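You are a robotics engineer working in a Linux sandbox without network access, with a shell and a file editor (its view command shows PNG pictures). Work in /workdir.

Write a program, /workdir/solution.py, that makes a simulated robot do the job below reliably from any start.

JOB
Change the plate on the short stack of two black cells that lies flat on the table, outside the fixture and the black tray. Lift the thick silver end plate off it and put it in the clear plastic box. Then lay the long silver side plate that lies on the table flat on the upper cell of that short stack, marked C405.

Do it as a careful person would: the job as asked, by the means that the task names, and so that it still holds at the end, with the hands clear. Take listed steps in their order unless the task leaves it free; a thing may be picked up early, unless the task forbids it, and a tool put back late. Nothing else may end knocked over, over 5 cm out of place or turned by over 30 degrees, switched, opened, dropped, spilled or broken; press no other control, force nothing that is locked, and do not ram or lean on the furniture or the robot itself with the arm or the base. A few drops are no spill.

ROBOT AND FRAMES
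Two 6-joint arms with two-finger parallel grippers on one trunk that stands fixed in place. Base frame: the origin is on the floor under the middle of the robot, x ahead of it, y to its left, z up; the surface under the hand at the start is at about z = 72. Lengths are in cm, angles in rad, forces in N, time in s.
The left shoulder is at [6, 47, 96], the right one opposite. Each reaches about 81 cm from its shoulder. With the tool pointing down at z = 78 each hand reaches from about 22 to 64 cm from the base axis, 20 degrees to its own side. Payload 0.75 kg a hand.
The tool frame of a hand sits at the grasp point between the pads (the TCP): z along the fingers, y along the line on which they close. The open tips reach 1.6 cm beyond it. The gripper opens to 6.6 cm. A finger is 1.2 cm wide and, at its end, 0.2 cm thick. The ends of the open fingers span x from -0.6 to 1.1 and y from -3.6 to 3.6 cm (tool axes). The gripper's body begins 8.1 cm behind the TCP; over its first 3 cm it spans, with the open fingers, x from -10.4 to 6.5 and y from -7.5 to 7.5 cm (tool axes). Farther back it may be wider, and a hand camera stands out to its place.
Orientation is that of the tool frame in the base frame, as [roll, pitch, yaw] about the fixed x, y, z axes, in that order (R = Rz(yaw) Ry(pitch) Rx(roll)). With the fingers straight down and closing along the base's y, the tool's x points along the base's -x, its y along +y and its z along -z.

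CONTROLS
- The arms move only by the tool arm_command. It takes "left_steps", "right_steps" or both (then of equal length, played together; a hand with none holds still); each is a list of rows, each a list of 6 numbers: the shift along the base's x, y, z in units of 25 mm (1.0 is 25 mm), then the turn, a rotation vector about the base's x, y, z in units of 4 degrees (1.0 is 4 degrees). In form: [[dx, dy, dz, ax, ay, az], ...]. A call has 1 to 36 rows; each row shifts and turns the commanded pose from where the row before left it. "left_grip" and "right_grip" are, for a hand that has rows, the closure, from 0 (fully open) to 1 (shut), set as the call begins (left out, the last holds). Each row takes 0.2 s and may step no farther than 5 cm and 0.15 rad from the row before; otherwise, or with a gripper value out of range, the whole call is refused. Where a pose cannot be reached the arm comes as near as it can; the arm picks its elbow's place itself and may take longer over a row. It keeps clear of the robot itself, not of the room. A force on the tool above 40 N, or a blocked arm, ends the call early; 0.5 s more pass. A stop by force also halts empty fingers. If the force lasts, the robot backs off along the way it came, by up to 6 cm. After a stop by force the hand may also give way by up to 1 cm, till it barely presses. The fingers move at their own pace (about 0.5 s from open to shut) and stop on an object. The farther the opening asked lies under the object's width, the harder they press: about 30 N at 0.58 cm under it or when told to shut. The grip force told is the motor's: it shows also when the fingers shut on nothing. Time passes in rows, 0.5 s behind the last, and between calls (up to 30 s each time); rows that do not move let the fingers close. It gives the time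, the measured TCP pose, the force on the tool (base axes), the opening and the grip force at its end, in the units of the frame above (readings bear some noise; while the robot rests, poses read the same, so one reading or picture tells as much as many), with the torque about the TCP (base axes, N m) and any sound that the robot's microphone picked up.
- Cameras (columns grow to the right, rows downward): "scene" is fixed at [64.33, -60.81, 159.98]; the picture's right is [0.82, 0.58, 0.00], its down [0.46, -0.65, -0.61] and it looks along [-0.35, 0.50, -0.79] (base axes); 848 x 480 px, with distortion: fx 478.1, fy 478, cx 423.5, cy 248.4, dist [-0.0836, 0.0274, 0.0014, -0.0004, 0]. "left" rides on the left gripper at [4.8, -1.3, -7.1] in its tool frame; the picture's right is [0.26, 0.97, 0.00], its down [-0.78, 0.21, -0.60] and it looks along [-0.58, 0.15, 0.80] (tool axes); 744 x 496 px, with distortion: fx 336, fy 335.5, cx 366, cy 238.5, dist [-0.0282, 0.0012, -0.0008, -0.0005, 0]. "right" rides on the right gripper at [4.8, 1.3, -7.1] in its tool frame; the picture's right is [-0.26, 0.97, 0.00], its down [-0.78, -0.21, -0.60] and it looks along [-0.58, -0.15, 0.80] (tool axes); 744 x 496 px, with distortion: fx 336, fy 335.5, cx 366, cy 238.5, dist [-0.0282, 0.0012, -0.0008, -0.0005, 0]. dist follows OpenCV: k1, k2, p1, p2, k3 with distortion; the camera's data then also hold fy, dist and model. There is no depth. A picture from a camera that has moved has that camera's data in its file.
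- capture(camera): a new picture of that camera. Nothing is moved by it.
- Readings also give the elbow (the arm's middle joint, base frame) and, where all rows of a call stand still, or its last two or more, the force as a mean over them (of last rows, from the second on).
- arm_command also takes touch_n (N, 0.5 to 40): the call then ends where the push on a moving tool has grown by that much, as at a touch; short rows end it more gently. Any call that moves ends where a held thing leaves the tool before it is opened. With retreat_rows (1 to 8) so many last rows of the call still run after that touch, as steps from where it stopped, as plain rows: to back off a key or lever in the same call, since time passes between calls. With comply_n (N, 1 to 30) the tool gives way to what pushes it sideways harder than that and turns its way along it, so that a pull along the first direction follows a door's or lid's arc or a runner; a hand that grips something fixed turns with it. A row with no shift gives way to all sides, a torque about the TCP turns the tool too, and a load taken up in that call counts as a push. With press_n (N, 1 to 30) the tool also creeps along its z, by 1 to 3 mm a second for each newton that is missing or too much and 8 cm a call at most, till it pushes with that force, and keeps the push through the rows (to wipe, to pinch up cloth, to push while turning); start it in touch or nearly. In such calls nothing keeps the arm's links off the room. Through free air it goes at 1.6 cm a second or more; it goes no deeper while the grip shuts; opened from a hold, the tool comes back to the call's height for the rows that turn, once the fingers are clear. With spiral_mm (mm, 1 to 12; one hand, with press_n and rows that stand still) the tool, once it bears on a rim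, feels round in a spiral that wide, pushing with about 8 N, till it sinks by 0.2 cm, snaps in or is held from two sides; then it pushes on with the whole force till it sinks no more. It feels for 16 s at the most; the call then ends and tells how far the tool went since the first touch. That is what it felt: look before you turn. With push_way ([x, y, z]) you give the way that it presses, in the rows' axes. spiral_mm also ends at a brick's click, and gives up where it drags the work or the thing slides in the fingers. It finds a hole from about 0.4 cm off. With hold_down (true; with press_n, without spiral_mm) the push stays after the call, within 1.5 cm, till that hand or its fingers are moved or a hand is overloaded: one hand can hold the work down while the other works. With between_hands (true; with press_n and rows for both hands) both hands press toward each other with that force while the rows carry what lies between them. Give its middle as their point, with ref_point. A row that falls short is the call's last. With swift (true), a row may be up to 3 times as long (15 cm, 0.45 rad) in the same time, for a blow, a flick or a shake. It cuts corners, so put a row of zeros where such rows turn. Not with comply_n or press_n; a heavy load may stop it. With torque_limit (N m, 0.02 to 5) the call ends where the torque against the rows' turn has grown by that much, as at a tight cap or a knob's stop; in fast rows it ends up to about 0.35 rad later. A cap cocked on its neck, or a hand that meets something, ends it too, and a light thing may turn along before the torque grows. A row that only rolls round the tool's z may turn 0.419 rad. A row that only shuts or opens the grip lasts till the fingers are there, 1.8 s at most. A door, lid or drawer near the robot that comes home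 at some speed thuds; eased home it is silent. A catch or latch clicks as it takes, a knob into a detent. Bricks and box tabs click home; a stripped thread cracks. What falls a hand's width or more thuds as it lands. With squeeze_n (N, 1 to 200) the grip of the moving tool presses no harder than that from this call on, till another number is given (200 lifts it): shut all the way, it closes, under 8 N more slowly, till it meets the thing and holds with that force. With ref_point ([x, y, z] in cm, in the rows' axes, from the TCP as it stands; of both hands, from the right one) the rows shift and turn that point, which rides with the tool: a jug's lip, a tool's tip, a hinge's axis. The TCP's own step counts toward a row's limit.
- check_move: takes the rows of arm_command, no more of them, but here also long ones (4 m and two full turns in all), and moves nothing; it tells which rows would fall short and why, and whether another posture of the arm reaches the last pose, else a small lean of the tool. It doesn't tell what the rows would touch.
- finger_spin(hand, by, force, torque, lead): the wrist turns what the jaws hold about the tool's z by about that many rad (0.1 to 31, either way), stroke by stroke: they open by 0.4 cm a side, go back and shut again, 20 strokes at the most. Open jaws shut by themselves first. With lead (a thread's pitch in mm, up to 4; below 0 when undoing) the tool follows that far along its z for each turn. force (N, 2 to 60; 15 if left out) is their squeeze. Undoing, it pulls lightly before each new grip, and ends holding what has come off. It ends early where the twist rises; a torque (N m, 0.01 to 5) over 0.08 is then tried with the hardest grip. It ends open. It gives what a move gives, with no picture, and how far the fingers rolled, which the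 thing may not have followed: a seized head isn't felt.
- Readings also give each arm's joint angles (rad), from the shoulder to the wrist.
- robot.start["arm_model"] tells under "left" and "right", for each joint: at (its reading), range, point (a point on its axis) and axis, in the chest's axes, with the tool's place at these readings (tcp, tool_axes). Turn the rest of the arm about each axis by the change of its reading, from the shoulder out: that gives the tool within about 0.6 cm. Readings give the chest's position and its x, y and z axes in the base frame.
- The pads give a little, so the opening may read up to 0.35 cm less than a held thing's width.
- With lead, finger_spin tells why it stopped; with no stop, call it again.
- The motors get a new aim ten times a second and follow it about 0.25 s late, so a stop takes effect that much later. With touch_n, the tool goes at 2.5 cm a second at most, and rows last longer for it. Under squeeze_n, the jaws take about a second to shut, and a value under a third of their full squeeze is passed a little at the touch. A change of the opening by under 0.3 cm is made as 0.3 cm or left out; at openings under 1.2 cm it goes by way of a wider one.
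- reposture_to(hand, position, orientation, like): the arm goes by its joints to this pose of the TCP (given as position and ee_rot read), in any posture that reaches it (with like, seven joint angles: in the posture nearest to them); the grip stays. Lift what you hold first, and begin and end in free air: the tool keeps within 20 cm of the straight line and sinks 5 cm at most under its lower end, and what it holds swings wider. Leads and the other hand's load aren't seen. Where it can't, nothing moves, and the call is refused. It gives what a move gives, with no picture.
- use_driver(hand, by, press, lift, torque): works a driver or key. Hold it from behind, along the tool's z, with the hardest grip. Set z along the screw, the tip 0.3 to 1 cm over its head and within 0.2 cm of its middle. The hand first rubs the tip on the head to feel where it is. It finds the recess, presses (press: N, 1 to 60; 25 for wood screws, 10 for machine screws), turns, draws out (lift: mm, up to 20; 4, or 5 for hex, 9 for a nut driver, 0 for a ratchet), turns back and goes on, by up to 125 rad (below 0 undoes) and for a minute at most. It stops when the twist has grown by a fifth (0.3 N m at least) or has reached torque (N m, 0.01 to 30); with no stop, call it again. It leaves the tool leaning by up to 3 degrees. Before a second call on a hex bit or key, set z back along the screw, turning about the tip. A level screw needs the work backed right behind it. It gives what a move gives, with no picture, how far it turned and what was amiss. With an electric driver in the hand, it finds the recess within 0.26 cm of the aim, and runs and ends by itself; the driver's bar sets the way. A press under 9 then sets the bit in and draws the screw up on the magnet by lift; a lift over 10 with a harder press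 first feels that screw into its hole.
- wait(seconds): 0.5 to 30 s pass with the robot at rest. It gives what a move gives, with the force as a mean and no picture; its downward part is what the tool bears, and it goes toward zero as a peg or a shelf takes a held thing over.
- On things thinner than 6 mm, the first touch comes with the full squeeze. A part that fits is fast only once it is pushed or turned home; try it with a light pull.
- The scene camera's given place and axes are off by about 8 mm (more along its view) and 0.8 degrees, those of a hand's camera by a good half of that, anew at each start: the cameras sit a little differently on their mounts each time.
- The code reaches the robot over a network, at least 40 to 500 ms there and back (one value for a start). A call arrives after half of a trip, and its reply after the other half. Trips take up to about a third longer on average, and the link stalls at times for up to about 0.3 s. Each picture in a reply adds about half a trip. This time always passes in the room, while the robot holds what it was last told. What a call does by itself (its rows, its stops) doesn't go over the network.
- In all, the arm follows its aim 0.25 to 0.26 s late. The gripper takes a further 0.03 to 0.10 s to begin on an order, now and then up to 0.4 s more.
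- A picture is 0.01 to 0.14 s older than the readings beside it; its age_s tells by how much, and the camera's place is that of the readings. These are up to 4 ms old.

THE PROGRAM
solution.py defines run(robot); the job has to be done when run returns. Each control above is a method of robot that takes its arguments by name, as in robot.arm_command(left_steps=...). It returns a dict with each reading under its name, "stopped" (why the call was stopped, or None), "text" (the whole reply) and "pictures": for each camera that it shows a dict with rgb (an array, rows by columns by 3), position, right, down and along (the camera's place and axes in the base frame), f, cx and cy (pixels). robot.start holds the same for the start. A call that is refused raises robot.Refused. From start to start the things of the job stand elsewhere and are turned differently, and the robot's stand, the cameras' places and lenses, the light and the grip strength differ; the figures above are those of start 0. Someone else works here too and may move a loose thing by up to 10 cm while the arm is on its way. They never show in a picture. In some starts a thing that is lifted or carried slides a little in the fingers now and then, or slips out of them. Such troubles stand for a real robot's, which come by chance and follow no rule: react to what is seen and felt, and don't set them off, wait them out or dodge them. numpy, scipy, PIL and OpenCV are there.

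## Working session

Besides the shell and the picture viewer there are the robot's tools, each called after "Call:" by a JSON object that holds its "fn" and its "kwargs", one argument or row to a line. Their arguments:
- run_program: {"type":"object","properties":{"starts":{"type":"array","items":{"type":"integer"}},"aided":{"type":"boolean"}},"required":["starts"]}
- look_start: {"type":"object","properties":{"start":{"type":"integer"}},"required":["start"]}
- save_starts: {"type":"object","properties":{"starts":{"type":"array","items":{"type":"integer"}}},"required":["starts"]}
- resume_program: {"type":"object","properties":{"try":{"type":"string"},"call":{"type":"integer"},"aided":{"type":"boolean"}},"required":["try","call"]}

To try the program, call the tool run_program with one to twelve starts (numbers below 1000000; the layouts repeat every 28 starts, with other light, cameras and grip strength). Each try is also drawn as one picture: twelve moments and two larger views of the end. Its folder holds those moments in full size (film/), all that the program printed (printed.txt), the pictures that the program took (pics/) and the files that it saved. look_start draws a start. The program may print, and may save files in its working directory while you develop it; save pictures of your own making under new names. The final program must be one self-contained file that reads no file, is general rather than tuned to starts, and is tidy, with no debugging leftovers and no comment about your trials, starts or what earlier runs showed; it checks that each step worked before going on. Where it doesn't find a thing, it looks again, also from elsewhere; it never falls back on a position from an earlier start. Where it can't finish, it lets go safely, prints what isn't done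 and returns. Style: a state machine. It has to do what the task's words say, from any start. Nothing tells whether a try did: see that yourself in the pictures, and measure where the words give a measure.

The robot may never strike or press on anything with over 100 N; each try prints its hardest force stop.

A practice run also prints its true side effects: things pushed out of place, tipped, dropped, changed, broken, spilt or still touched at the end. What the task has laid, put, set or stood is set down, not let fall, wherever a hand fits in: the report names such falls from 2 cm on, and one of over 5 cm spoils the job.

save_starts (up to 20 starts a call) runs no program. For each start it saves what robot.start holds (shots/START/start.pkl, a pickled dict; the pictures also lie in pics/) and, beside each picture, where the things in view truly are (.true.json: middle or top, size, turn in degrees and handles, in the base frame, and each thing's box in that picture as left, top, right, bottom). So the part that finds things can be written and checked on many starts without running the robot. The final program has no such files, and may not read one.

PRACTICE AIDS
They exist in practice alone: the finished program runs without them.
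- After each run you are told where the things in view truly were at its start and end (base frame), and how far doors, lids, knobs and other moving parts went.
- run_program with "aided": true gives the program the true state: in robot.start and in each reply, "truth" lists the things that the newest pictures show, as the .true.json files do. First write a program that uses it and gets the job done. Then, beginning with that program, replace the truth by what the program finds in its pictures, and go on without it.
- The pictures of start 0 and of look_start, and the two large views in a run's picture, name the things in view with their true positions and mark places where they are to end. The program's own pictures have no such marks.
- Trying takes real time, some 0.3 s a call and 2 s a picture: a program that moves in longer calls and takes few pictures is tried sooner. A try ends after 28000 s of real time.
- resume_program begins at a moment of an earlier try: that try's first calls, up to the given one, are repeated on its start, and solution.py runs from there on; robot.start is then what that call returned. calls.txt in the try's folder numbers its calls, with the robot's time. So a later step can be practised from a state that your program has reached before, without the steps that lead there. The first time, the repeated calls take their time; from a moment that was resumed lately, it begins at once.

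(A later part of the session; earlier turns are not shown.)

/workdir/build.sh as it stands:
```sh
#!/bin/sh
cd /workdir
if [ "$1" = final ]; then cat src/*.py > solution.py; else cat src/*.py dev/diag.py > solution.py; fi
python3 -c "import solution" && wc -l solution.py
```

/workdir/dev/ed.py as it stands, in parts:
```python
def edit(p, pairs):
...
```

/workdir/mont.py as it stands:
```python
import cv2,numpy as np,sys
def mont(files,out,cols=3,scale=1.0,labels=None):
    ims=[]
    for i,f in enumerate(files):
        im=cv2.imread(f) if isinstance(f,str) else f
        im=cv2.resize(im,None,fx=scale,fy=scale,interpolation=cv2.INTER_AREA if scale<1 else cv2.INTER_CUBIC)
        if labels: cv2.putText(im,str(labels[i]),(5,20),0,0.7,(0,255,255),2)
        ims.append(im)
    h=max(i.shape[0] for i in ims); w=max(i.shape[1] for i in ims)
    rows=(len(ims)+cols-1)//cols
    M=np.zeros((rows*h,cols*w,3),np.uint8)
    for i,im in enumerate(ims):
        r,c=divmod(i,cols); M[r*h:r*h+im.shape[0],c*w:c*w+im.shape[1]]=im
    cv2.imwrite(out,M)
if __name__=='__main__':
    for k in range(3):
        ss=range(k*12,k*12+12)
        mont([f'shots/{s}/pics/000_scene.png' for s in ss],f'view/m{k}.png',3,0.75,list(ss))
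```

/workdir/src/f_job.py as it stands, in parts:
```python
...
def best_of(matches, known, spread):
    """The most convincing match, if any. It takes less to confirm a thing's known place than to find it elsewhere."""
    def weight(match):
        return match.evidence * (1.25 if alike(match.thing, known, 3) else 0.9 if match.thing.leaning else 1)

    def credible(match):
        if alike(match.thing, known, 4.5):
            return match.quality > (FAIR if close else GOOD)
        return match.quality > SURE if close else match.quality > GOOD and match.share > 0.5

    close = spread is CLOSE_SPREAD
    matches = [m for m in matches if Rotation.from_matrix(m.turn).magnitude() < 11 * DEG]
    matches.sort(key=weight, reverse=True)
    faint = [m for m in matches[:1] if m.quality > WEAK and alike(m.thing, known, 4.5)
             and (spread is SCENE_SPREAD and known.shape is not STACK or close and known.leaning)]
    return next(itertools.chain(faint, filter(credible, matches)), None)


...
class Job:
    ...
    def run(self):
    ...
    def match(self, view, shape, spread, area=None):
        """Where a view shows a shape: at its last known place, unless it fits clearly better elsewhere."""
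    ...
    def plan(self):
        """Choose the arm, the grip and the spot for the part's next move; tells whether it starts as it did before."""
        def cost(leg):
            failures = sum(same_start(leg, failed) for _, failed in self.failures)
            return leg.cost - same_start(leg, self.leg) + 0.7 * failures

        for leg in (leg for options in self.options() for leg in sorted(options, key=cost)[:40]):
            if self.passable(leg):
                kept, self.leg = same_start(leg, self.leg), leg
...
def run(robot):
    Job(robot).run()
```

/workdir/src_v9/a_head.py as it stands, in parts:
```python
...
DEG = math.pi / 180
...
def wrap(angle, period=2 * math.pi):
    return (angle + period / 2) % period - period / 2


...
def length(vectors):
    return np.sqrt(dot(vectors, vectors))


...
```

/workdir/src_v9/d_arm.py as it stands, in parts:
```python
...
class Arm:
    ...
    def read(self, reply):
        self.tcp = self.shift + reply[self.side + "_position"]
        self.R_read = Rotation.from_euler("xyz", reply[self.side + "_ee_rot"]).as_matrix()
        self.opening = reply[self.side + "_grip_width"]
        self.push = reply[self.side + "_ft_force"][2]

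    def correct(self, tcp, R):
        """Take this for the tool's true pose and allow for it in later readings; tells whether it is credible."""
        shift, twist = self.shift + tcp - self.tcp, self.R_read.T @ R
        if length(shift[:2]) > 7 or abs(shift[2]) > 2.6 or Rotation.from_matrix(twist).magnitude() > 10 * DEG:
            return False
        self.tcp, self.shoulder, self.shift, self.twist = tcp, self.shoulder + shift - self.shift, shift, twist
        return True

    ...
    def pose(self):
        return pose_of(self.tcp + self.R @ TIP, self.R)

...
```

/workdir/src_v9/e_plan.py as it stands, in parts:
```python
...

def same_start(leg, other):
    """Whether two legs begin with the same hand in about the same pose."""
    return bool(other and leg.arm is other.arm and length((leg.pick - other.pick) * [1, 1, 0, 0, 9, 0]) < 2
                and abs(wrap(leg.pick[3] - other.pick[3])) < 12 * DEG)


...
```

Call:
{"fn": "run_program", "kwargs": {
  "starts": [94,95,96,97,98,99,100,101,102,103,104,105],
  "aided": false
}}

```text
start 94: the program ran to its end; ended at 230 s after 102 calls; force stops 0; side effects: none; picture: runs/043_start94/film.png
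truly, at the start (base frame, cm): end plate middle [54.8, -3.0, 82.0], turned -90.0 degrees; reject box middle [38.0, -25.0, 80.1], turned 0.0 degrees; side plate middle [51.2, 24.1, 72.8], turned -172.0 degrees; battery cell middle [53.0, -2.8, 78.7], turned 0.0 degrees; battery cell middle [53.0, -2.8, 74.2], turned 0.0 degrees
truly, at the end (base frame, cm): end plate middle [37.6, -24.6, 73.4], turned 1.0 degrees; reject box middle [38.0, -25.0, 80.1], turned 0.0 degrees; side plate middle [53.1, -3.1, 81.8], turned 176.0 degrees; battery cell middle [53.0, -2.8, 78.7], turned 0.0 degrees
truly, parts that move: tall yellow clamp slides from 0 (shut) to 20 (open) mm: 0 at the start, 0 to 0 on the way, 0 at the end; short yellow clamp slides from 0 (shut) to 20 (open) mm: 0 at the start, 0 to 0 on the way, 0 at the end; near black pusher slides from 0 (shut) to 20 (open) mm: 0 at the start, 0 to 0 on the way, 0 at the end; red stop button slides from 0 (shut) to 8 (open) mm: 0 at the start, 0 to 0 on the way, 0 at the end; rear clamp switch turns from 0 (shut) to 90 (open) degrees: 0 at the start, 0 to 0 on the way, 0 at the end; front clamp switch turns from 0 (shut) to 90 (open) degrees: 0 at the start, 0 to 0 on the way, 0 at the end; side clamp switch turns from 0 (shut) to 90 (open) degrees: 0 at the start, 0 to 0 on the way, 0 at the end; blue reset button slides from 0 (shut) to 4 (open) mm: -0 at the start, -0 to -0 on the way, -0 at the end
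The end plate is in the box and the side plate lies on the stack.

start 95: the program ran to its end; ended at 276 s after 117 calls; force stops 0; side effects: none; picture: runs/043_start95/film.png
truly, at the start (base frame, cm): end plate middle [49.8, -3.0, 82.0], turned -90.0 degrees; reject box middle [35.4, -29.0, 80.1], turned -10.0 degrees; side plate middle [34.6, 20.1, 72.8], turned -49.0 degrees; battery cell middle [48.0, -2.8, 78.7], turned 0.0 degrees; battery cell middle [48.0, -2.8, 74.2], turned 0.0 degrees
truly, at the end (base frame, cm): end plate middle [35.3, -29.2, 73.4], turned -8.0 degrees; reject box middle [35.4, -29.0, 80.1], turned -10.0 degrees; side plate middle [48.3, -2.8, 81.8], turned 0.0 degrees; battery cell middle [48.0, -2.8, 78.7], turned 0.0 degrees
truly, parts that move: blue reset button slides from 0 (shut) to 4 (open) mm: -0 at the start, -0 to -0 on the way, -0 at the end; console power switch turns from 0 (shut) to 90 (open) degrees: 90 at the start, 90 to 90 on the way, 90 at the end; red stop button slides from 0 (shut) to 8 (open) mm: 0 at the start, 0 to 0 on the way, 0 at the end; rear clamp switch turns from 0 (shut) to 90 (open) degrees: 0 at the start, 0 to 0 on the way, 0 at the end; front clamp switch turns from 0 (shut) to 90 (open) degrees: 0 at the start, 0 to 0 on the way, 0 at the end; tall yellow clamp slides from 0 (shut) to 20 (open) mm: 0 at the start, 0 to 0 on the way, 0 at the end; short yellow clamp slides from 0 (shut) to 20 (open) mm: 0 at the start, 0 to 0 on the way, 0 at the end; near black pusher slides from 0 (shut) to 20 (open) mm: 0 at the start, 0 to 0 on the way, 0 at the end
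The end plate is in the box and the side plate lies on the stack.

start 96: the program ran to its end; ended at 309 s after 138 calls; force stops 0; side effects: none; picture: runs/043_start96/film.png
truly, at the start (base frame, cm): end plate middle [54.8, -3.0, 82.0], turned -90.0 degrees; reject box middle [34.9, -30.7, 80.1], turned -180.0 degrees; side plate middle [57.8, 30.0, 72.8], turned -159.0 degrees; battery cell middle [53.0, -2.8, 78.7], turned 0.0 degrees; battery cell middle [53.0, -2.8, 74.2], turned 0.0 degrees
truly, at the end (base frame, cm): end plate middle [35.5, -30.9, 73.4], turned -180.0 degrees; reject box middle [34.9, -30.7, 80.1], turned -180.0 degrees; side plate middle [53.1, -2.9, 81.8], turned -1.0 degrees; battery cell middle [53.0, -2.8, 78.7], turned 0.0 degrees
truly, parts that move: tall yellow clamp slides from 0 (shut) to 20 (open) mm: 0 at the start, 0 to 0 on the way, 0 at the end; short yellow clamp slides from 0 (shut) to 20 (open) mm: 0 at the start, 0 to 0 on the way, 0 at the end; near black pusher slides from 0 (shut) to 20 (open) mm: 0 at the start, 0 to 0 on the way, 0 at the end; red stop button slides from 0 (shut) to 8 (open) mm: 0 at the start, 0 to 0 on the way, 0 at the end; rear clamp switch turns from 0 (shut) to 90 (open) degrees: 0 at the start, 0 to 0 on the way, 0 at the end; front clamp switch turns from 0 (shut) to 90 (open) degrees: 0 at the start, 0 to 0 on the way, 0 at the end; side clamp switch turns from 0 (shut) to 90 (open) degrees: 0 at the start, 0 to 0 on the way, 0 at the end; blue reset button slides from 0 (shut) to 4 (open) mm: -0 at the start, -0 to -0 on the way, -0 at the end
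The end plate is in the box and the side plate lies on the stack.

start 97: the program ran to its end; ended at 567 s after 219 calls; force stops 0; side effects: none; picture: runs/043_start97/film.png
truly, at the start (base frame, cm): end plate middle [59.7, -8.0, 82.0], turned -90.0 degrees; reject box middle [43.0, -30.0, 80.1], turned 0.0 degrees; side plate middle [57.7, 19.5, 72.8], turned 91.0 degrees; battery cell middle [58.0, -7.8, 78.7], turned 0.0 degrees
truly, at the end (base frame, cm): end plate middle [43.3, -29.9, 73.4], turned -179.0 degrees; reject box middle [43.0, -30.0, 80.1], turned 0.0 degrees; side plate middle [58.4, -8.3, 81.8], turned -175.0 degrees; battery cell middle [58.0, -7.8, 78.7], turned 0.0 degrees
truly, parts that move: red stop button slides from 0 (shut) to 8 (open) mm: 0 at the start, 0 to 0 on the way, 0 at the end; tall yellow clamp slides from 0 (shut) to 20 (open) mm: 0 at the start, 0 to 0 on the way, 0 at the end; short yellow clamp slides from 0 (shut) to 20 (open) mm: 0 at the start, 0 to 0 on the way, 0 at the end; near black pusher slides from 0 (shut) to 20 (open) mm: 0 at the start, 0 to 0 on the way, 0 at the end; rear clamp switch turns from 0 (shut) to 90 (open) degrees: 0 at the start, 0 to 0 on the way, 0 at the end; front clamp switch turns from 0 (shut) to 90 (open) degrees: 0 at the start, 0 to 0 on the way, 0 at the end; side clamp switch turns from 0 (shut) to 90 (open) degrees: 0 at the start, 0 to 0 on the way, 0 at the end; blue reset button slides from 0 (shut) to 4 (open) mm: -0 at the start, -0 to -0 on the way, -0 at the end
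Setback: the end plate isn't under the hand.
Setback: the part slipped out of the fingers.
Setback: the part slipped out of the fingers.
The end plate is in the box and the side plate lies on the stack.

start 98: the program ran to its end; ended at 581 s after 193 calls; force stops 0; side effects: side plate was dragged, not carried; picture: runs/043_start98/film.png
truly, at the start (base frame, cm): end plate middle [49.8, -3.0, 82.0], turned -90.0 degrees; reject box middle [34.0, -30.2, 80.1], turned 1.0 degrees; side plate middle [33.4, 19.2, 72.8], turned 50.0 degrees; battery cell middle [48.0, -2.8, 78.7], turned 0.0 degrees; battery cell middle [48.0, -2.8, 74.2], turned 0.0 degrees
truly, at the end (base frame, cm): end plate middle [36.0, -28.8, 73.4], turned -176.0 degrees; reject box middle [34.0, -30.2, 80.1], turned 1.0 degrees; side plate middle [29.0, 22.2, 72.8], turned 51.0 degrees; battery cell middle [48.0, -2.8, 78.7], turned 0.0 degrees
truly, parts that move: tall yellow clamp slides from 0 (shut) to 20 (open) mm: 0 at the start, 0 to 0 on the way, 0 at the end; short yellow clamp slides from 0 (shut) to 20 (open) mm: 0 at the start, 0 to 0 on the way, 0 at the end; near black pusher slides from 0 (shut) to 20 (open) mm: 0 at the start, 0 to 0 on the way, 0 at the end; red stop button slides from 0 (shut) to 8 (open) mm: 0 at the start, 0 to 0 on the way, 0 at the end; rear clamp switch turns from 0 (shut) to 90 (open) degrees: 0 at the start, 0 to 0 on the way, 0 at the end; front clamp switch turns from 0 (shut) to 90 (open) degrees: 0 at the start, 0 to 0 on the way, 0 at the end; side clamp switch turns from 0 (shut) to 90 (open) degrees: 0 at the start, 0 to 0 on the way, 0 at the end; blue reset button slides from 0 (shut) to 4 (open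) mm: -0 at the start, -0 to -0 on the way, -0 at the end
Setback: the side plate isn't under the hand.
Setback: the side plate isn't under the hand.
Setback: the side plate isn't under the hand.
Setback: the side plate isn't under the hand.
Setback: the side plate isn't under the hand.
Setback: the side plate isn't under the hand.
Setback: the side plate isn't under the hand.
Setback: the side plate isn't under the hand.
Setback: the side plate isn't under the hand.
Setback: the side plate isn't under the hand.
Setback: the side plate isn't under the hand.
Setback: the side plate isn't under the hand.
Setback: the side plate isn't under the hand.
Setback: the side plate isn't under the hand.
Not done: the side plate isn't laid on the stack.

start 99: the program ran to its end; ended at 458 s after 210 calls; force stops 0; side effects: none; picture: runs/043_start99/film.png
truly, at the start (base frame, cm): end plate middle [54.8, -3.0, 82.0], turned -90.0 degrees; reject box middle [38.0, -25.0, 80.1], turned 0.0 degrees; side plate middle [42.7, 20.7, 72.8], turned -73.0 degrees; battery cell middle [53.0, -2.8, 78.7], turned 0.0 degrees; battery cell middle [53.0, -2.8, 74.2], turned 0.0 degrees
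truly, at the end (base frame, cm): end plate middle [44.4, -26.8, 73.4], turned 2.0 degrees; reject box middle [44.2, -26.0, 80.1], turned 0.0 degrees; side plate middle [52.5, -4.1, 81.8], turned -7.0 degrees; battery cell middle [53.0, -2.8, 78.7], turned 0.0 degrees
truly, parts that move: red stop button slides from 0 (shut) to 8 (open) mm: 0 at the start, 0 to 0 on the way, 0 at the end; front clamp switch turns from 0 (shut) to 90 (open) degrees: 0 at the start, 0 to 0 on the way, 0 at the end; side clamp switch turns from 0 (shut) to 90 (open) degrees: 0 at the start, 0 to 0 on the way, 0 at the end; blue reset button slides from 0 (shut) to 4 (open) mm: -0 at the start, -0 to -0 on the way, -0 at the end; console power switch turns from 0 (shut) to 90 (open) degrees: 90 at the start, 90 to 90 on the way, 90 at the end; rear clamp switch turns from 0 (shut) to 90 (open) degrees: 0 at the start, 0 to 0 on the way, 0 at the end; tall yellow clamp slides from 0 (shut) to 20 (open) mm: 0 at the start, 0 to 0 on the way, 0 at the end; short yellow clamp slides from 0 (shut) to 20 (open) mm: 0 at the start, 0 to 0 on the way, 0 at the end
Setback: the part slipped out of the fingers.
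Setback: the part slipped out of the fingers.
Setback: the part slipped out of the fingers.
The end plate is in the box and the side plate lies on the stack.

start 100: the program ran to its end; ended at 241 s after 100 calls; force stops 0; side effects: none; picture: runs/043_start100/film.png
truly, at the start (base frame, cm): end plate middle [59.8, -3.0, 82.0], turned -90.0 degrees; reject box middle [43.0, -25.0, 80.1], turned 0.0 degrees; side plate middle [42.5, 28.3, 72.8], turned 91.0 degrees; battery cell middle [58.0, -2.8, 78.7], turned 0.0 degrees; battery cell middle [58.0, -2.8, 74.2], turned 0.0 degrees
truly, at the end (base frame, cm): end plate middle [46.7, -25.6, 73.4], turned 179.0 degrees; reject box middle [43.0, -25.0, 80.1], turned 0.0 degrees; side plate middle [57.8, -2.9, 81.8], turned -8.0 degrees; battery cell middle [58.0, -2.8, 78.7], turned 0.0 degrees
truly, parts that move: tall yellow clamp slides from 0 (shut) to 20 (open) mm: 0 at the start, 0 to 0 on the way, 0 at the end; red stop button slides from 0 (shut) to 8 (open) mm: 0 at the start, 0 to 0 on the way, 0 at the end; short yellow clamp slides from 0 (shut) to 20 (open) mm: 0 at the start, 0 to 0 on the way, 0 at the end; near black pusher slides from 0 (shut) to 20 (open) mm: 0 at the start, 0 to 0 on the way, 0 at the end; rear clamp switch turns from 0 (shut) to 90 (open) degrees: 0 at the start, 0 to 0 on the way, 0 at the end; front clamp switch turns from 0 (shut) to 90 (open) degrees: 0 at the start, 0 to 0 on the way, 0 at the end; side clamp switch turns from 0 (shut) to 90 (open) degrees: 0 at the start, 0 to 0 on the way, 0 at the end
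The end plate is in the box and the side plate lies on the stack.

start 101: the program ran to its end; ended at 323 s after 137 calls; force stops 0; side effects: none; picture: runs/043_start101/film.png
truly, at the start (base frame, cm): end plate middle [54.8, -3.0, 82.0], turned -90.0 degrees; reject box middle [40.1, -29.0, 80.1], turned 4.0 degrees; side plate middle [57.9, 21.2, 72.8], turned 87.0 degrees; battery cell middle [53.0, -2.8, 78.7], turned 0.0 degrees; battery cell middle [53.0, -2.8, 74.2], turned 0.0 degrees
truly, at the end (base frame, cm): end plate middle [40.9, -28.5, 73.4], turned -176.0 degrees; reject box middle [40.1, -29.0, 80.1], turned 4.0 degrees; side plate middle [52.4, -2.5, 81.8], turned 175.0 degrees; battery cell middle [53.0, -2.8, 78.7], turned 0.0 degrees
truly, parts that move: tall yellow clamp slides from 0 (shut) to 20 (open) mm: 0 at the start, 0 to 0 on the way, 0 at the end; red stop button slides from 0 (shut) to 8 (open) mm: 0 at the start, 0 to 0 on the way, 0 at the end; short yellow clamp slides from 0 (shut) to 20 (open) mm: 0 at the start, 0 to 0 on the way, 0 at the end; near black pusher slides from 0 (shut) to 20 (open) mm: 0 at the start, 0 to 0 on the way, 0 at the end; rear clamp switch turns from 0 (shut) to 90 (open) degrees: 0 at the start, 0 to 0 on the way, 0 at the end
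Setback: the fingers missed the side plate.
The end plate is in the box and the side plate lies on the stack.

start 102: the program ran to its end; ended at 319 s after 128 calls; force stops 0; side effects: none; picture: runs/043_start102/film.png
truly, at the start (base frame, cm): end plate middle [54.8, -3.0, 82.0], turned -90.0 degrees; reject box middle [38.0, -25.0, 80.1], turned 0.0 degrees; side plate middle [38.5, 20.2, 72.8], turned -111.0 degrees; battery cell middle [53.0, -2.8, 78.7], turned 0.0 degrees; battery cell middle [53.0, -2.8, 74.2], turned 0.0 degrees
truly, at the end (base frame, cm): end plate middle [37.8, -25.4, 73.4], turned 2.0 degrees; reject box middle [38.0, -25.0, 80.1], turned 0.0 degrees; side plate middle [53.3, -3.6, 81.8], turned -7.0 degrees; battery cell middle [53.0, -2.8, 78.7], turned 0.0 degrees
truly, parts that move: red stop button slides from 0 (shut) to 8 (open) mm: 0 at the start, 0 to 0 on the way, 0 at the end; console power switch turns from 0 (shut) to 90 (open) degrees: 90 at the start, 90 to 90 on the way, 90 at the end; rear clamp switch turns from 0 (shut) to 90 (open) degrees: 0 at the start, 0 to 0 on the way, 0 at the end; front clamp switch turns from 0 (shut) to 90 (open) degrees: 0 at the start, 0 to 0 on the way, 0 at the end; side clamp switch turns from 0 (shut) to 90 (open) degrees: 0 at the start, 0 to 0 on the way, 0 at the end; tall yellow clamp slides from 0 (shut) to 20 (open) mm: 0 at the start, 0 to 0 on the way, 0 at the end; short yellow clamp slides from 0 (shut) to 20 (open) mm: 0 at the start, 0 to 0 on the way, 0 at the end; near black pusher slides from 0 (shut) to 20 (open) mm: 0 at the start, 0 to 0 on the way, 0 at the end
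Setback: the part slipped out of the fingers.
The end plate is in the box and the side plate lies on the stack.

start 103: the program ran to its end; ended at 370 s after 163 calls; force stops 0; side effects: none; picture: runs/043_start103/film.png
truly, at the start (base frame, cm): end plate middle [59.8, 2.0, 82.0], turned -90.0 degrees; reject box middle [43.0, -20.0, 80.1], turned 0.0 degrees; side plate middle [60.7, 26.6, 72.8], turned 179.0 degrees; battery cell middle [58.0, 2.2, 78.7], turned 0.0 degrees
truly, at the end (base frame, cm): end plate middle [43.8, -19.7, 73.4], turned -180.0 degrees; reject box middle [43.0, -20.0, 80.1], turned 0.0 degrees; side plate middle [58.3, 1.6, 81.8], turned -179.0 degrees; battery cell middle [58.0, 2.2, 78.7], turned 0.0 degrees
truly, parts that move: red stop button slides from 0 (shut) to 8 (open) mm: 0 at the start, 0 to 0 on the way, 0 at the end; rear clamp switch turns from 0 (shut) to 90 (open) degrees: 0 at the start, 0 to 0 on the way, 0 at the end; tall yellow clamp slides from 0 (shut) to 20 (open) mm: 0 at the start, 0 to 0 on the way, 0 at the end; short yellow clamp slides from 0 (shut) to 20 (open) mm: 0 at the start, 0 to 0 on the way, 0 at the end; near black pusher slides from 0 (shut) to 20 (open) mm: 0 at the start, 0 to 0 on the way, 0 at the end; front clamp switch turns from 0 (shut) to 90 (open) degrees: 0 at the start, 0 to 0 on the way, 0 at the end; side clamp switch turns from 0 (shut) to 90 (open) degrees: 0 at the start, 0 to 0 on the way, 0 at the end; blue reset button slides from 0 (shut) to 4 (open) mm: -0 at the start, -0 to -0 on the way, -0 at the end
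Setback: the part slipped out of the fingers.
The end plate is in the box and the side plate lies on the stack.

start 104: the program ran to its end; ended at 436 s after 170 calls; force stops 0; side effects: none; picture: runs/043_start104/film.png
truly, at the start (base frame, cm): end plate middle [54.8, -3.0, 82.0], turned -90.0 degrees; reject box middle [43.5, -25.9, 80.1], turned -1.0 degrees; side plate middle [46.6, 32.0, 72.8], turned -27.0 degrees; battery cell middle [53.0, -2.8, 78.7], turned 0.0 degrees; battery cell middle [53.0, -2.8, 74.2], turned 0.0 degrees
truly, at the end (base frame, cm): end plate middle [43.7, -25.7, 73.4], turned 180.0 degrees; reject box middle [43.5, -25.9, 80.1], turned -1.0 degrees; side plate middle [53.3, -4.0, 81.8], turned -6.0 degrees; battery cell middle [53.0, -2.8, 78.7], turned 0.0 degrees
truly, parts that move: tall yellow clamp slides from 0 (shut) to 20 (open) mm: 0 at the start, 0 to 0 on the way, 0 at the end; short yellow clamp slides from 0 (shut) to 20 (open) mm: 0 at the start, 0 to 0 on the way, 0 at the end; near black pusher slides from 0 (shut) to 20 (open) mm: 0 at the start, 0 to 0 on the way, 0 at the end; red stop button slides from 0 (shut) to 8 (open) mm: 0 at the start, 0 to 0 on the way, 0 at the end; rear clamp switch turns from 0 (shut) to 90 (open) degrees: 0 at the start, 0 to 0 on the way, 0 at the end; front clamp switch turns from 0 (shut) to 90 (open) degrees: 0 at the start, 0 to 0 on the way, 0 at the end; side clamp switch turns from 0 (shut) to 90 (open) degrees: 0 at the start, 0 to 0 on the way, 0 at the end; blue reset button slides from 0 (shut) to 4 (open) mm: -0 at the start, -0 to -0 on the way, -0 at the end
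Setback: the part slipped out of the fingers.
Setback: the part slipped out of the fingers.
Setback: the part slipped out of the fingers.
The end plate is in the box and the side plate lies on the stack.

start 105: the program ran to its end; ended at 240 s after 80 calls; force stops 0; side effects: none; picture: runs/043_start105/film.png
truly, at the start (base frame, cm): end plate middle [54.7, -8.0, 82.0], turned -90.0 degrees; reject box middle [38.0, -30.0, 80.1], turned 0.0 degrees; side plate middle [34.8, 23.2, 72.8], turned 7.0 degrees; battery cell middle [53.0, -7.8, 78.7], turned 0.0 degrees; battery cell middle [53.0, -7.8, 74.2], turned 0.0 degrees
truly, at the end (base frame, cm): end plate middle [39.1, -30.5, 73.4], turned -180.0 degrees; reject box middle [38.0, -30.0, 80.1], turned 0.0 degrees; side plate middle [52.4, -7.8, 81.8], turned 169.0 degrees; battery cell middle [53.0, -7.8, 78.7], turned 0.0 degrees
truly, parts that move: tall yellow clamp slides from 0 (shut) to 20 (open) mm: 0 at the start, 0 to 0 on the way, 0 at the end; short yellow clamp slides from 0 (shut) to 20 (open) mm: 0 at the start, 0 to 0 on the way, 0 at the end; near black pusher slides from 0 (shut) to 20 (open) mm: 0 at the start, 0 to 0 on the way, 0 at the end; red stop button slides from 0 (shut) to 8 (open) mm: 0 at the start, 0 to 0 on the way, 0 at the end; rear clamp switch turns from 0 (shut) to 90 (open) degrees: 0 at the start, 0 to 0 on the way, 0 at the end; front clamp switch turns from 0 (shut) to 90 (open) degrees: 0 at the start, 0 to 0 on the way, 0 at the end; side clamp switch turns from 0 (shut) to 90 (open) degrees: 0 at the start, 0 to 0 on the way, 0 at the end; blue reset button slides from 0 (shut) to 4 (open) mm: -0 at the start, -0 to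 -0 on the way, -0 at the end
The end plate is in the box and the side plate lies on the stack.
```

```bash
cd /workdir; ls runs/043_start98/pics | grep png | tr '\n' ' '; python3 - <<'E'
from mont import mont
import glob,os
d='/workdir/runs/043_start98/pics/'
N=[os.path.basename(f)[:-4] for f in sorted(glob.glob(d+'*_left.png'))]
N=[n for n in N if int(n[:3])>45][:9]
mont([d+n+'.png' for n in N],'tmp_a.png',3,0.68,N)
E
```

```text
000_left.png 000_right.png 000_scene.png 006_scene.png 010_scene.png 011_right.png 015_right.png 026_scene.png 034_scene.png 054_scene.png 058_scene.png 059_left.png 063_left.png 068_scene.png 072_scene.png 073_left.png 078_left.png 082_scene.png 086_scene.png 087_left.png 091_left.png 095_scene.png 098_scene.png 099_left.png 103_left.png 106_scene.png 109_scene.png 110_left.png 114_left.png 117_scene.png 120_scene.png 121_left.png 124_left.png 128_scene.png 131_scene.png 132_left.png 135_left.png 139_left.png 142_scene.png 145_scene.png 146_left.png 149_left.png 154_scene.png 157_scene.png 158_left.png 161_left.png 165_scene.png 168_scene.png 169_left.png 172_left.png 175_scene.png 178_scene.png 179_left.png 182_left.png 185_left.png 189_scene.png 192_scene.png 193_left.png 196_left.png 200_scene.png 203_scene.png 204_left.png 207_left.png 211_scene.png 214_scene.png 215_left.png 218_left.png 
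```

View /workdir/tmp_a.png

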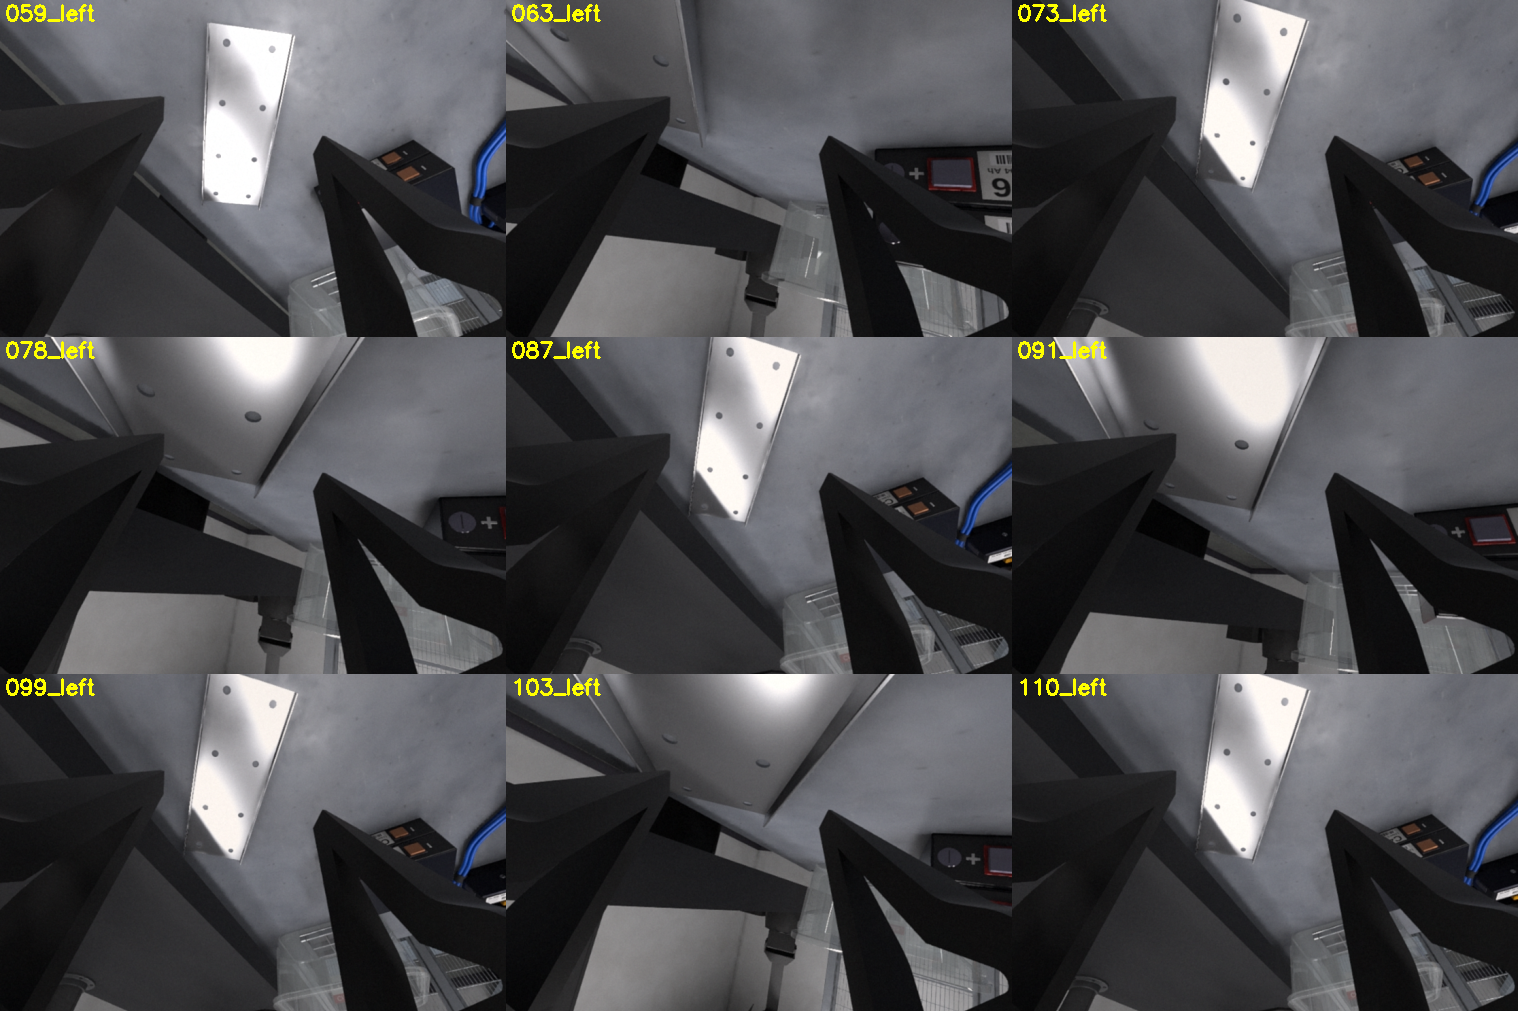

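```bash
cd /workdir; cp solution.py dev/solution_043.py; cp -r src src_v10; ./build.sh; sed -n 40,60p runs/043_start98/calls.txt | tr '\n' ';'
```

```text
1600 solution.py
40 86.9 s arm_command;41 90.0 s arm_command;42 94.0 s arm_command;43 94.2 s capture;44 103.3 s arm_command;45 105.3 s arm_command;46 105.5 s capture;47 107.6 s capture;48 120.2 s arm_command;49 122.7 s arm_command;50 123.0 s capture;51 128.2 s arm_command;52 129.4 s arm_command;53 133.2 s arm_command;54 133.4 s capture;55 142.3 s arm_command;56 144.2 s arm_command;57 144.5 s capture;58 146.4 s capture;59 156.4 s arm_command;60 158.9 s arm_command;
```

Call:
{"fn": "resume_program", "kwargs": {
  "try": "043_start98",
  "call": 53,
  "aided": true
}}

```text
start 98: the program ran to its end; ended at 610 s after 152 calls; force stops 0; side effects: side plate was dragged, not carried; picture: runs/044_start98/film.png
truly, at the start (base frame, cm): end plate middle [49.8, -3.0, 82.0], turned -90.0 degrees; reject box middle [34.0, -30.2, 80.1], turned 1.0 degrees; side plate middle [33.4, 19.2, 72.8], turned 50.0 degrees; battery cell middle [48.0, -2.8, 78.7], turned 0.0 degrees; battery cell middle [48.0, -2.8, 74.2], turned 0.0 degrees
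truly, at the end (base frame, cm): end plate middle [36.0, -28.8, 73.4], turned -176.0 degrees; reject box middle [34.0, -30.2, 80.1], turned 1.0 degrees; side plate middle [29.0, 22.2, 72.8], turned 51.0 degrees; battery cell middle [48.0, -2.8, 78.7], turned 0.0 degrees
truly, parts that move: tall yellow clamp slides from 0 (shut) to 20 (open) mm: 0 at the start, 0 to 0 on the way, 0 at the end; short yellow clamp slides from 0 (shut) to 20 (open) mm: 0 at the start, 0 to 0 on the way, 0 at the end; near black pusher slides from 0 (shut) to 20 (open) mm: 0 at the start, 0 to 0 on the way, 0 at the end; red stop button slides from 0 (shut) to 8 (open) mm: 0 at the start, 0 to 0 on the way, 0 at the end; rear clamp switch turns from 0 (shut) to 90 (open) degrees: 0 at the start, 0 to 0 on the way, 0 at the end; front clamp switch turns from 0 (shut) to 90 (open) degrees: 0 at the start, 0 to 0 on the way, 0 at the end; side clamp switch turns from 0 (shut) to 90 (open) degrees: 0 at the start, 0 to 0 on the way, 0 at the end; blue reset button slides from 0 (shut) to 4 (open) mm: -0 at the start, -0 to -0 on the way, -0 at the end
Setback: the side plate isn't under the hand.
Setback: the side plate isn't under the hand.
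Setback: the side plate isn't under the hand.
Setback: the side plate isn't under the hand.
Setback: the side plate isn't under the hand.
Setback: the side plate isn't under the hand.
Setback: the side plate isn't under the hand.
Setback: the side plate isn't under the hand.
Setback: the side plate isn't under the hand.
Setback: the side plate isn't under the hand.
Setback: the side plate isn't under the hand.
Setback: the side plate isn't under the hand.
Setback: the side plate isn't under the hand.
Setback: the side plate isn't under the hand.
Not done: the side plate isn't laid on the stack.
calls 152 pics 59 t 609.4 cpu 212 legs 0
```

```bash
cd /workdir; grep -v -E "mount|box q|stack q|end plate|^\[(recover|choose|survey)" runs/044_start98/diag.txt | cut -c1-140 | head -90
```

```text
    #1 side plate q0.49 s1.00 err [-0.9  0.4  0.3] -1
    plan left c0.1 carry grip [-0.4 -5.3] pick [31.9 19.  72.2] [-130.   35.    0.] place [47.6  2.7 81.2] [-0. 35.  0.] reach [38.8 53.5]
[approach] call 1 t 0
    #2 side plate q0.46 s1.00 err [-0.9  0.5  0.1] -1
    #3 side plate q0.64 s1.00 err [-0.4 -0.6  0.5] 7
    shift [ 0.5  0.2 -0.5] twist [2.7 4.5 7.4] 
[hover] call 5 t 144
    #4 side plate q0.60 s0.40 err [ 1.8 -0.   0.4] 0
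    shift [ 0.5  0.2 -0.5] twist [2.7 4.5 7.4] REJECTED
Setback: the side plate isn't under the hand.
    #5 side plate q0.49 s1.00 err [-0.9  0.4  0.2] -1
    plan left c0.5 carry grip [ 1.6 -5.3] pick [33.2 20.5 72.2] [-130.   25.    0.] place [45.6  2.7 81.2] [-0. 25.  0.] reach [37.2 54.4]
[approach] call 11 t 166
    #6 side plate q0.47 s1.00 err [-0.9  0.5  0.1] -1
    #7 side plate q0.63 s0.95 err [-0.9  0.5  0.1] -1
    shift [ 0.5  0.2 -0.5] twist [2.7 4.8 7.5] 
[hover] call 15 t 176
    #8 side plate q0.62 s0.40 err [1.3 0.1 0.1] 1
    shift [ 0.5  0.2 -0.5] twist [2.7 4.8 7.5] REJECTED
Setback: the side plate isn't under the hand.
    #9 side plate q0.49 s1.00 err [-0.8  0.3  0.4] -1
    plan left c0.7 carry grip [ 1.6 -5.3] pick [33.2 20.5 72.2] [-130.   40.    0.] place [45.6  2.7 81.2] [-0. 40.  0.] reach [38.7 51.8]
[approach] call 22 t 198
    #10 side plate q0.47 s1.00 err [-0.9  0.4  0.2] -1
    #11 side plate q0.62 s0.95 err [-1.   0.5  0. ] -1
    shift [ 0.6  0.2 -0.6] twist [2.7 4.9 7.4] 
[hover] call 26 t 208
    #12 side plate q0.61 s0.43 err [ 1.9 -0.   0.3] 1
    shift [-2.3  0.7 -0.9] twist [4.3 4.4 7.8] 
    #13 side plate q0.55 s0.40 err [-1.   0.6  0. ] -1
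    shift [-2.3  0.7 -0.9] twist [4.3 4.4 7.8] REJECTED
Setback: the side plate isn't under the hand.
    #14 side plate q0.49 s1.00 err [-0.9  0.4  0.3] -1
    plan left c0.4 carry grip [-0.4 -5.3] pick [31.9 19.  72.2] [-130.   40.    0.] place [48.   2.6 81.2] [-5. 40.  0.] reach [40.3 54.5]
[approach] call 35 t 238
    #15 side plate q0.45 s1.00 err [-0.9  0.5  0. ] -1
    #16 side plate q0.64 s0.89 err [-3.5  1.  -0.3] -1
    shift [ 0.3  0.3 -0.6] twist [2.  4.8 7.4] 
[hover] call 39 t 248
    #17 side plate q0.61 s0.40 err [1.4 0.1 0.3] 1
    shift [ 0.3  0.3 -0.6] twist [2.  4.8 7.4] REJECTED
Setback: the side plate isn't under the hand.
    #18 side plate q0.49 s1.00 err [-0.9  0.4  0.2] -1
    plan left c0.5 carry grip [ 1.6 -5.3] pick [33.2 20.5 72.2] [-130.   25.   -0.] place [45.6  2.7 81.2] [-0. 25.  0.] reach [37.8 54.4]
[approach] call 46 t 271
    #19 side plate q0.47 s1.00 err [-0.9  0.5  0.1] -1
    #20 side plate q0.62 s0.96 err [-1.2  0.6  0. ] -1
    shift [ 0.5  0.2 -0.6] twist [2.6 4.8 7.3] 
[hover] call 50 t 281
    #21 side plate q0.61 s0.40 err [1.3 0.2 0.1] 1
    shift [ 0.5  0.2 -0.6] twist [2.6 4.8 7.3] REJECTED
Setback: the side plate isn't under the hand.
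    #22 side plate q0.49 s1.00 err [-0.9  0.4  0.3] -1
    plan left c0.7 carry grip [ 1.6 -5.3] pick [33.2 20.5 72.2] [-130.   40.   -0.] place [45.6  2.7 81.2] [-0. 40.  0.] reach [38.8 51.8]
[approach] call 56 t 303
    #23 side plate q0.47 s1.00 err [-0.9  0.5  0.1] -1
    #24 side plate q0.63 s0.94 err [-0.9  0.5 -0.1] -1
    shift [ 0.5  0.3 -0.5] twist [2.5 4.7 7.3] 
[hover] call 60 t 314
    #25 side plate q0.61 s0.41 err [1.8 0.1 0.4] 1
    shift [-2.2  0.7 -0.9] twist [4.4 4.4 7.8] 
    #26 side plate q0.56 s0.40 err [-1.   0.6 -0. ] -1
    shift [-2.2  0.7 -0.9] twist [4.4 4.4 7.8] REJECTED
Setback: the side plate isn't under the hand.
    #27 side plate q0.49 s1.00 err [-0.9  0.4  0.3] -1
    plan left c1.9 carry grip [ 3.6 -5.3] pick [34.5 22.1 72.2] [-130.   35.    0.] place [43.6  2.7 81.2] [-0. 35.  0.] reach [40.8 54. ]
[approach] call 69 t 342
    #28 side plate q0.45 s1.00 err [-0.9  0.5  0.1] -1
    #29 side plate q0.64 s0.91 err [-3.5  0.9 -0.3] -1
    shift [ 0.3  0.3 -0.7] twist [2.  4.7 7.4] 
[hover] call 73 t 352
    #30 side plate q0.67 s0.41 err [1.  0.2 0.1] 1
    shift [ 0.3  0.3 -0.7] twist [2.  4.7 7.4] REJECTED
Setback: the side plate isn't under the hand.
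    #31 side plate q0.49 s1.00 err [-0.9  0.5  0.1] -1
    plan left c0.1 carry grip [-0.4 -5.3] pick [31.9 19.  72.2] [-130.   35.    0.] place [47.6  2.7 81.2] [-0. 35.  0.] reach [38.2 53.6]
[approach] call 79 t 374
    #32 side plate q0.47 s1.00 err [-0.9  0.5  0. ] -1
    #33 side plate q0.62 s0.95 err [-1.1  0.7 -0.2] -1
    shift [ 0.5  0.1 -0.5] twist [2.7 4.9 7.4] 
[hover] call 83 t 384
    #34 side plate q0.58 s0.40 err [1.6 0.1 0.4] 1
    shift [ 0.5  0.1 -0.5] twist [2.7 4.9 7.4] REJECTED
Setback: the side plate isn't under the hand.
    #35 side plate q0.49 s1.00 err [-0.8  0.3  0.4] -1
    plan left c0.5 carry grip [ 1.6 -5.3] pick [33.2 20.5 72.2] [-130.   25.    0.] place [45.6  2.7 81.2] [-0. 25.  0.] reach [37.3 54.3]
[approach] call 89 t 406
    #36 side plate q0.47 s1.00 err [-0.9  0.6 -0.1] -1
    #37 side plate q0.63 s0.95 err [-0.8  0.4  0. ] -1
    shift [ 0.4  0.3 -0.5] twist [2.3 4.8 7.5] 
```

```bash
cd /workdir; cat > dev/q6.py <<'E'
import re,glob,numpy as np
rows=[]
for f in sorted(glob.glob('/workdir/runs/0[2-4][0-9]_*/diag.txt')):
    L=open(f).read().split('\n'); run=f.split('/')[-2]; S=[]
    for i,l in enumerate(L):
        m=re.match(r'\s+shift \[(.*?)\] twist \[(.*?)\] ?(\w*)',l)
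        if m:
            s=np.array(m.group(1).split(),float); t=np.array(m.group(2).split(),float)
            if m.group(3):
                if not run.startswith('044'): print('REJ',run,L[i-1].strip()[:60],'|',s,t)
            else: S.append([np.linalg.norm(s[:2]),abs(s[2]),np.linalg.norm(t)])
    if S and run>='030': rows.append((run,*np.max(S,0)))
A=np.array([r[1:] for r in rows]); print(len(A),'per-run maxima (xy, z, twist) pct 50/90/97/100'); print(np.percentile(A,[50,90,97,100],axis=0).round(1))
print([(r[0],round(r[3],1)) for r in rows if r[3]>8],[(r[0],round(r[1],1)) for r in rows if r[1]>4.5],[(r[0],round(r[2],1)) for r in rows if r[2]>1.7])
E
python3 dev/q6.py
```

```text
REJ 023_start5 #29 side plate q0.71 s0.55 err [4.4 2.3 7.4] 16 | [-1.1 -1.3  1.1] [ 1.2  0.8 -5. ]
REJ 024_start2 #14 end plate q0.43 s0.58 err [ 4.4  2.2 10.2] -4 | [ 2.3 -1.1  0. ] [-3.8 -1.   3.9]
REJ 024_start2 #15 end plate q0.36 s0.40 err [ 5.2 -1.2 12.3] -3 | [ 2.3 -1.1  0. ] [-3.8 -1.   3.9]
REJ 024_start2 #21 end plate q0.51 s0.90 err [-0.9 -4.8 -0.2] -1 | [ 2.3 -1.1 -0.6] [-2.   7.3  4.1]
REJ 024_start2 #23 end plate q0.40 s0.96 err [ 0.6 -5.9 -1.8] -1 | [ 2.3 -1.1 -0.6] [-2.   7.3  4.1]
REJ 024_start2 #24 end plate q0.48 s0.66 err [ 0.3 -4.7  0.7] -2 | [ 2.3 -1.1 -0.6] [-2.   7.3  4.1]
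REJ 024_start2 #27 end plate q0.47 s0.85 err [-0.2 -1.   2.2] -4 | [ 2.3 -1.1 -0.1] [-4.6  4.7  3.7]
REJ 024_start2 #29 end plate q0.45 s0.71 err [-3.9  1.1  0.5] -7 | [ 1.2 -2.6  1. ] [ 0.8 -3.7  6. ]
REJ 024_start2 #32 end plate q0.50 s0.79 err [-2.7 -1.7  3.1] -2 | [ 2.3 -1.1  0.9] [-5.6  5.8  3.5]
REJ 024_start2 #34 end plate q0.46 s0.76 err [-4.5  0.8  0.3] -7 | [ 1.2 -2.6  1. ] [ 0.8 -3.7  6. ]
REJ 024_start2 #35 end plate q0.56 s0.52 err [ 0.  -3.7  0.3] -3 | [ 2.3 -1.1  0.9] [-5.6  5.8  3.5]
REJ 024_start2 #38 end plate q0.45 s0.79 err [-0.2 -1.1  3.3] -4 | [ 2.3 -1.1  1.1] [-5.   5.6  3.6]
REJ 024_start2 #40 end plate q0.46 s0.62 err [-4.   2.   1.4] -7 | [ 1.2 -2.6  1. ] [ 0.8 -3.7  6. ]
REJ 024_start2 #41 end plate q0.56 s0.50 err [ 1.5 -2.8 -1.6] -3 | [ 2.3 -1.1  1.1] [-5.   5.6  3.6]
REJ 024_start2 #44 end plate q0.46 s0.78 err [ 0.5 -1.6  3.7] -3 | [ 2.3 -1.1  0.9] [-4.4  5.2  3.7]
REJ 024_start2 #46 end plate q0.42 s0.63 err [-1.4  2.   0.5] -8 | [ 1.2 -2.6  1. ] [ 0.8 -3.7  6. ]
REJ 024_start2 #47 end plate q0.55 s0.53 err [ 0.4 -3.2 -0. ] -3 | [ 2.3 -1.1  0.9] [-4.4  5.2  3.7]
REJ 024_start2 #50 end plate q0.45 s0.78 err [ 0.4 -1.4  3.5] -3 | [ 2.3 -1.1  0.8] [-4.7  4.9  3.7]
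REJ 024_start2 #52 end plate q0.44 s0.64 err [-3.9  3.   0.7] -9 | [ 1.2 -2.6  1. ] [ 0.8 -3.7  6. ]
REJ 024_start2 #53 end plate q0.51 s0.51 err [ 2.1 -1.5 -1.9] -3 | [ 2.3 -1.1  0.8] [-4.7  4.9  3.7]
REJ 024_start2 #56 end plate q0.46 s0.79 err [-0.1 -1.8  3.4] -3 | [ 2.3 -1.1  0.9] [-5.   5.4  3.6]
REJ 024_start2 #58 end plate q0.42 s0.64 err [-3.   2.6  0.5] -8 | [ 1.2 -2.6  1. ] [ 0.8 -3.7  6. ]
REJ 024_start2 #59 end plate q0.52 s0.49 err [ 0.4 -3.   0.8] -3 | [ 2.3 -1.1  0.9] [-5.   5.4  3.6]
REJ 024_start2 #62 end plate q0.47 s0.78 err [-0.1 -2.1  3.2] -3 | [ 2.3 -1.1  0.8] [-4.1  4.7  3.8]
REJ 031_start28 #19 end plate q0.53 s0.89 err [ 0.9 -0.7 -0.1] -0 | [ 1.  -1.   0.2] [-1. -1. -1.]
REJ 039_start73 #17 side plate q0.41 s0.49 err [-0.8  1.  -0.6] -1 | [-0.3  2.   1.6] [ 7.4 -5.6  1.4]
77 per-run maxima (xy, z, twist) pct 50/90/97/100
[[ 2.3  0.9  5.6]
 [ 3.8  1.4  8.4]
 [ 4.6  1.9  9.5]
 [ 6.   2.4 10. ]]
[('030_start23', np.float64(8.1)), ('031_start30', np.float64(8.4)), ('031_start39', np.float64(9.5)), ('032_start42', np.float64(8.9)), ('033_start58', np.float64(8.7)), ('033_start60', np.float64(8.1)), ('035_start58', np.float64(8.5)), ('035_start63', np.float64(8.3)), ('035_start70', np.float64(9.7)), ('039_start73', np.float64(9.4)), ('044_start98', np.float64(10.0))] [('035_start63', np.float64(6.0)), ('035_start67', np.float64(4.7)), ('035_start68', np.float64(4.7))] [('033_start53', np.float64(2.0)), ('035_start63', np.float64(2.4)), ('039_start72', np.float64(2.1))]
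```

```bash
cd /workdir; python3 - <<'E'
exec(open('/workdir/dev/ed.py').read())
edit('src/e_plan.py',[('''def same_start(leg, other):
    """Whether two legs begin with the same hand in about the same pose."""
    return bool(other and leg.arm is other.arm and length((leg.pick - other.pick) * [1, 1, 0, 0, 9, 0]) < 2
                and abs(wrap(leg.pick[3] - other.pick[3])) < 12 * DEG)
''','''def same_side(leg, other):
    """Whether two legs begin with the same hand, headed about the same way."""
    return bool(other and leg.arm is other.arm and abs(wrap(leg.pick[3] - other.pick[3])) < 12 * DEG)


def same_start(leg, other):
    """Whether two legs begin with the same hand in about the same pose."""
    return bool(same_side(leg, other) and length((leg.pick - other.pick) * [1, 1, 0, 0, 9, 0]) < 2)
''')])
edit('src/f_job.py',[('''        def cost(leg):
            failures = sum(same_start(leg, failed) for _, failed in self.failures)
            return leg.cost - same_start(leg, self.leg) + 0.7 * failures
''','''        def cost(leg):
            """A start that has failed is varied; a side from which it keeps failing is given up."""
            starts = sum(same_start(leg, failed) for _, failed in self.failures)
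            sides = sum(same_side(leg, failed) for _, failed in self.failures)
            return leg.cost - same_start(leg, self.leg) + 0.7 * starts + max(sides - 2, 0)
''')])
E
./build.sh
```

```text
1606 solution.py
```

Call:
{"fn": "resume_program", "kwargs": {
  "try": "043_start98",
  "call": 53,
  "aided": true
}}

```text
start 98: the program ran to its end; ended at 528 s after 145 calls; force stops 0; side effects: none; picture: runs/045_start98/film.png
truly, at the start (base frame, cm): end plate middle [49.8, -3.0, 82.0], turned -90.0 degrees; reject box middle [34.0, -30.2, 80.1], turned 1.0 degrees; side plate middle [33.4, 19.2, 72.8], turned 50.0 degrees; battery cell middle [48.0, -2.8, 78.7], turned 0.0 degrees; battery cell middle [48.0, -2.8, 74.2], turned 0.0 degrees
truly, at the end (base frame, cm): end plate middle [36.0, -28.8, 73.4], turned -176.0 degrees; reject box middle [34.0, -30.2, 80.1], turned 1.0 degrees; side plate middle [47.8, -2.8, 81.8], turned -179.0 degrees; battery cell middle [48.0, -2.8, 78.7], turned 0.0 degrees
truly, parts that move: red stop button slides from 0 (shut) to 8 (open) mm: 0 at the start, 0 to 0 on the way, 0 at the end; rear clamp switch turns from 0 (shut) to 90 (open) degrees: 0 at the start, 0 to 0 on the way, 0 at the end; front clamp switch turns from 0 (shut) to 90 (open) degrees: 0 at the start, 0 to 0 on the way, 0 at the end; side clamp switch turns from 0 (shut) to 90 (open) degrees: 0 at the start, 0 to 0 on the way, 0 at the end; blue reset button slides from 0 (shut) to 4 (open) mm: -0 at the start, -0 to -0 on the way, -0 at the end; tall yellow clamp slides from 0 (shut) to 20 (open) mm: 0 at the start, 0 to 0 on the way, 0 at the end; short yellow clamp slides from 0 (shut) to 20 (open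) mm: 0 at the start, 0 to 0 on the way, 0 at the end; near black pusher slides from 0 (shut) to 20 (open) mm: 0 at the start, 0 to 0 on the way, 0 at the end
Setback: the side plate isn't under the hand.
Setback: the side plate isn't under the hand.
Setback: the side plate isn't under the hand.
Setback: the side plate isn't under the hand.
Setback: the side plate isn't under the hand.
Setback: the side plate isn't under the hand.
calls 145 pics 39 t 527.1 cpu 142 legs 2
```

```bash
cd /workdir; python3 - <<'E'
exec(open('/workdir/dev/ed.py').read())
edit('src/d_arm.py',[("length(shift[:2]) > 7 or abs(shift[2]) > 2.6 or Rotation.from_matrix(twist).magnitude() > 10 * DEG","length(shift[:2]) > 8 or abs(shift[2]) > 3.2 or Rotation.from_matrix(twist).magnitude() > 14 * DEG")])
edit('src/f_job.py',[("magnitude() < 11 * DEG]","magnitude() < 13 * DEG]")])
E
./build.sh
```

```text
1606 solution.py
```

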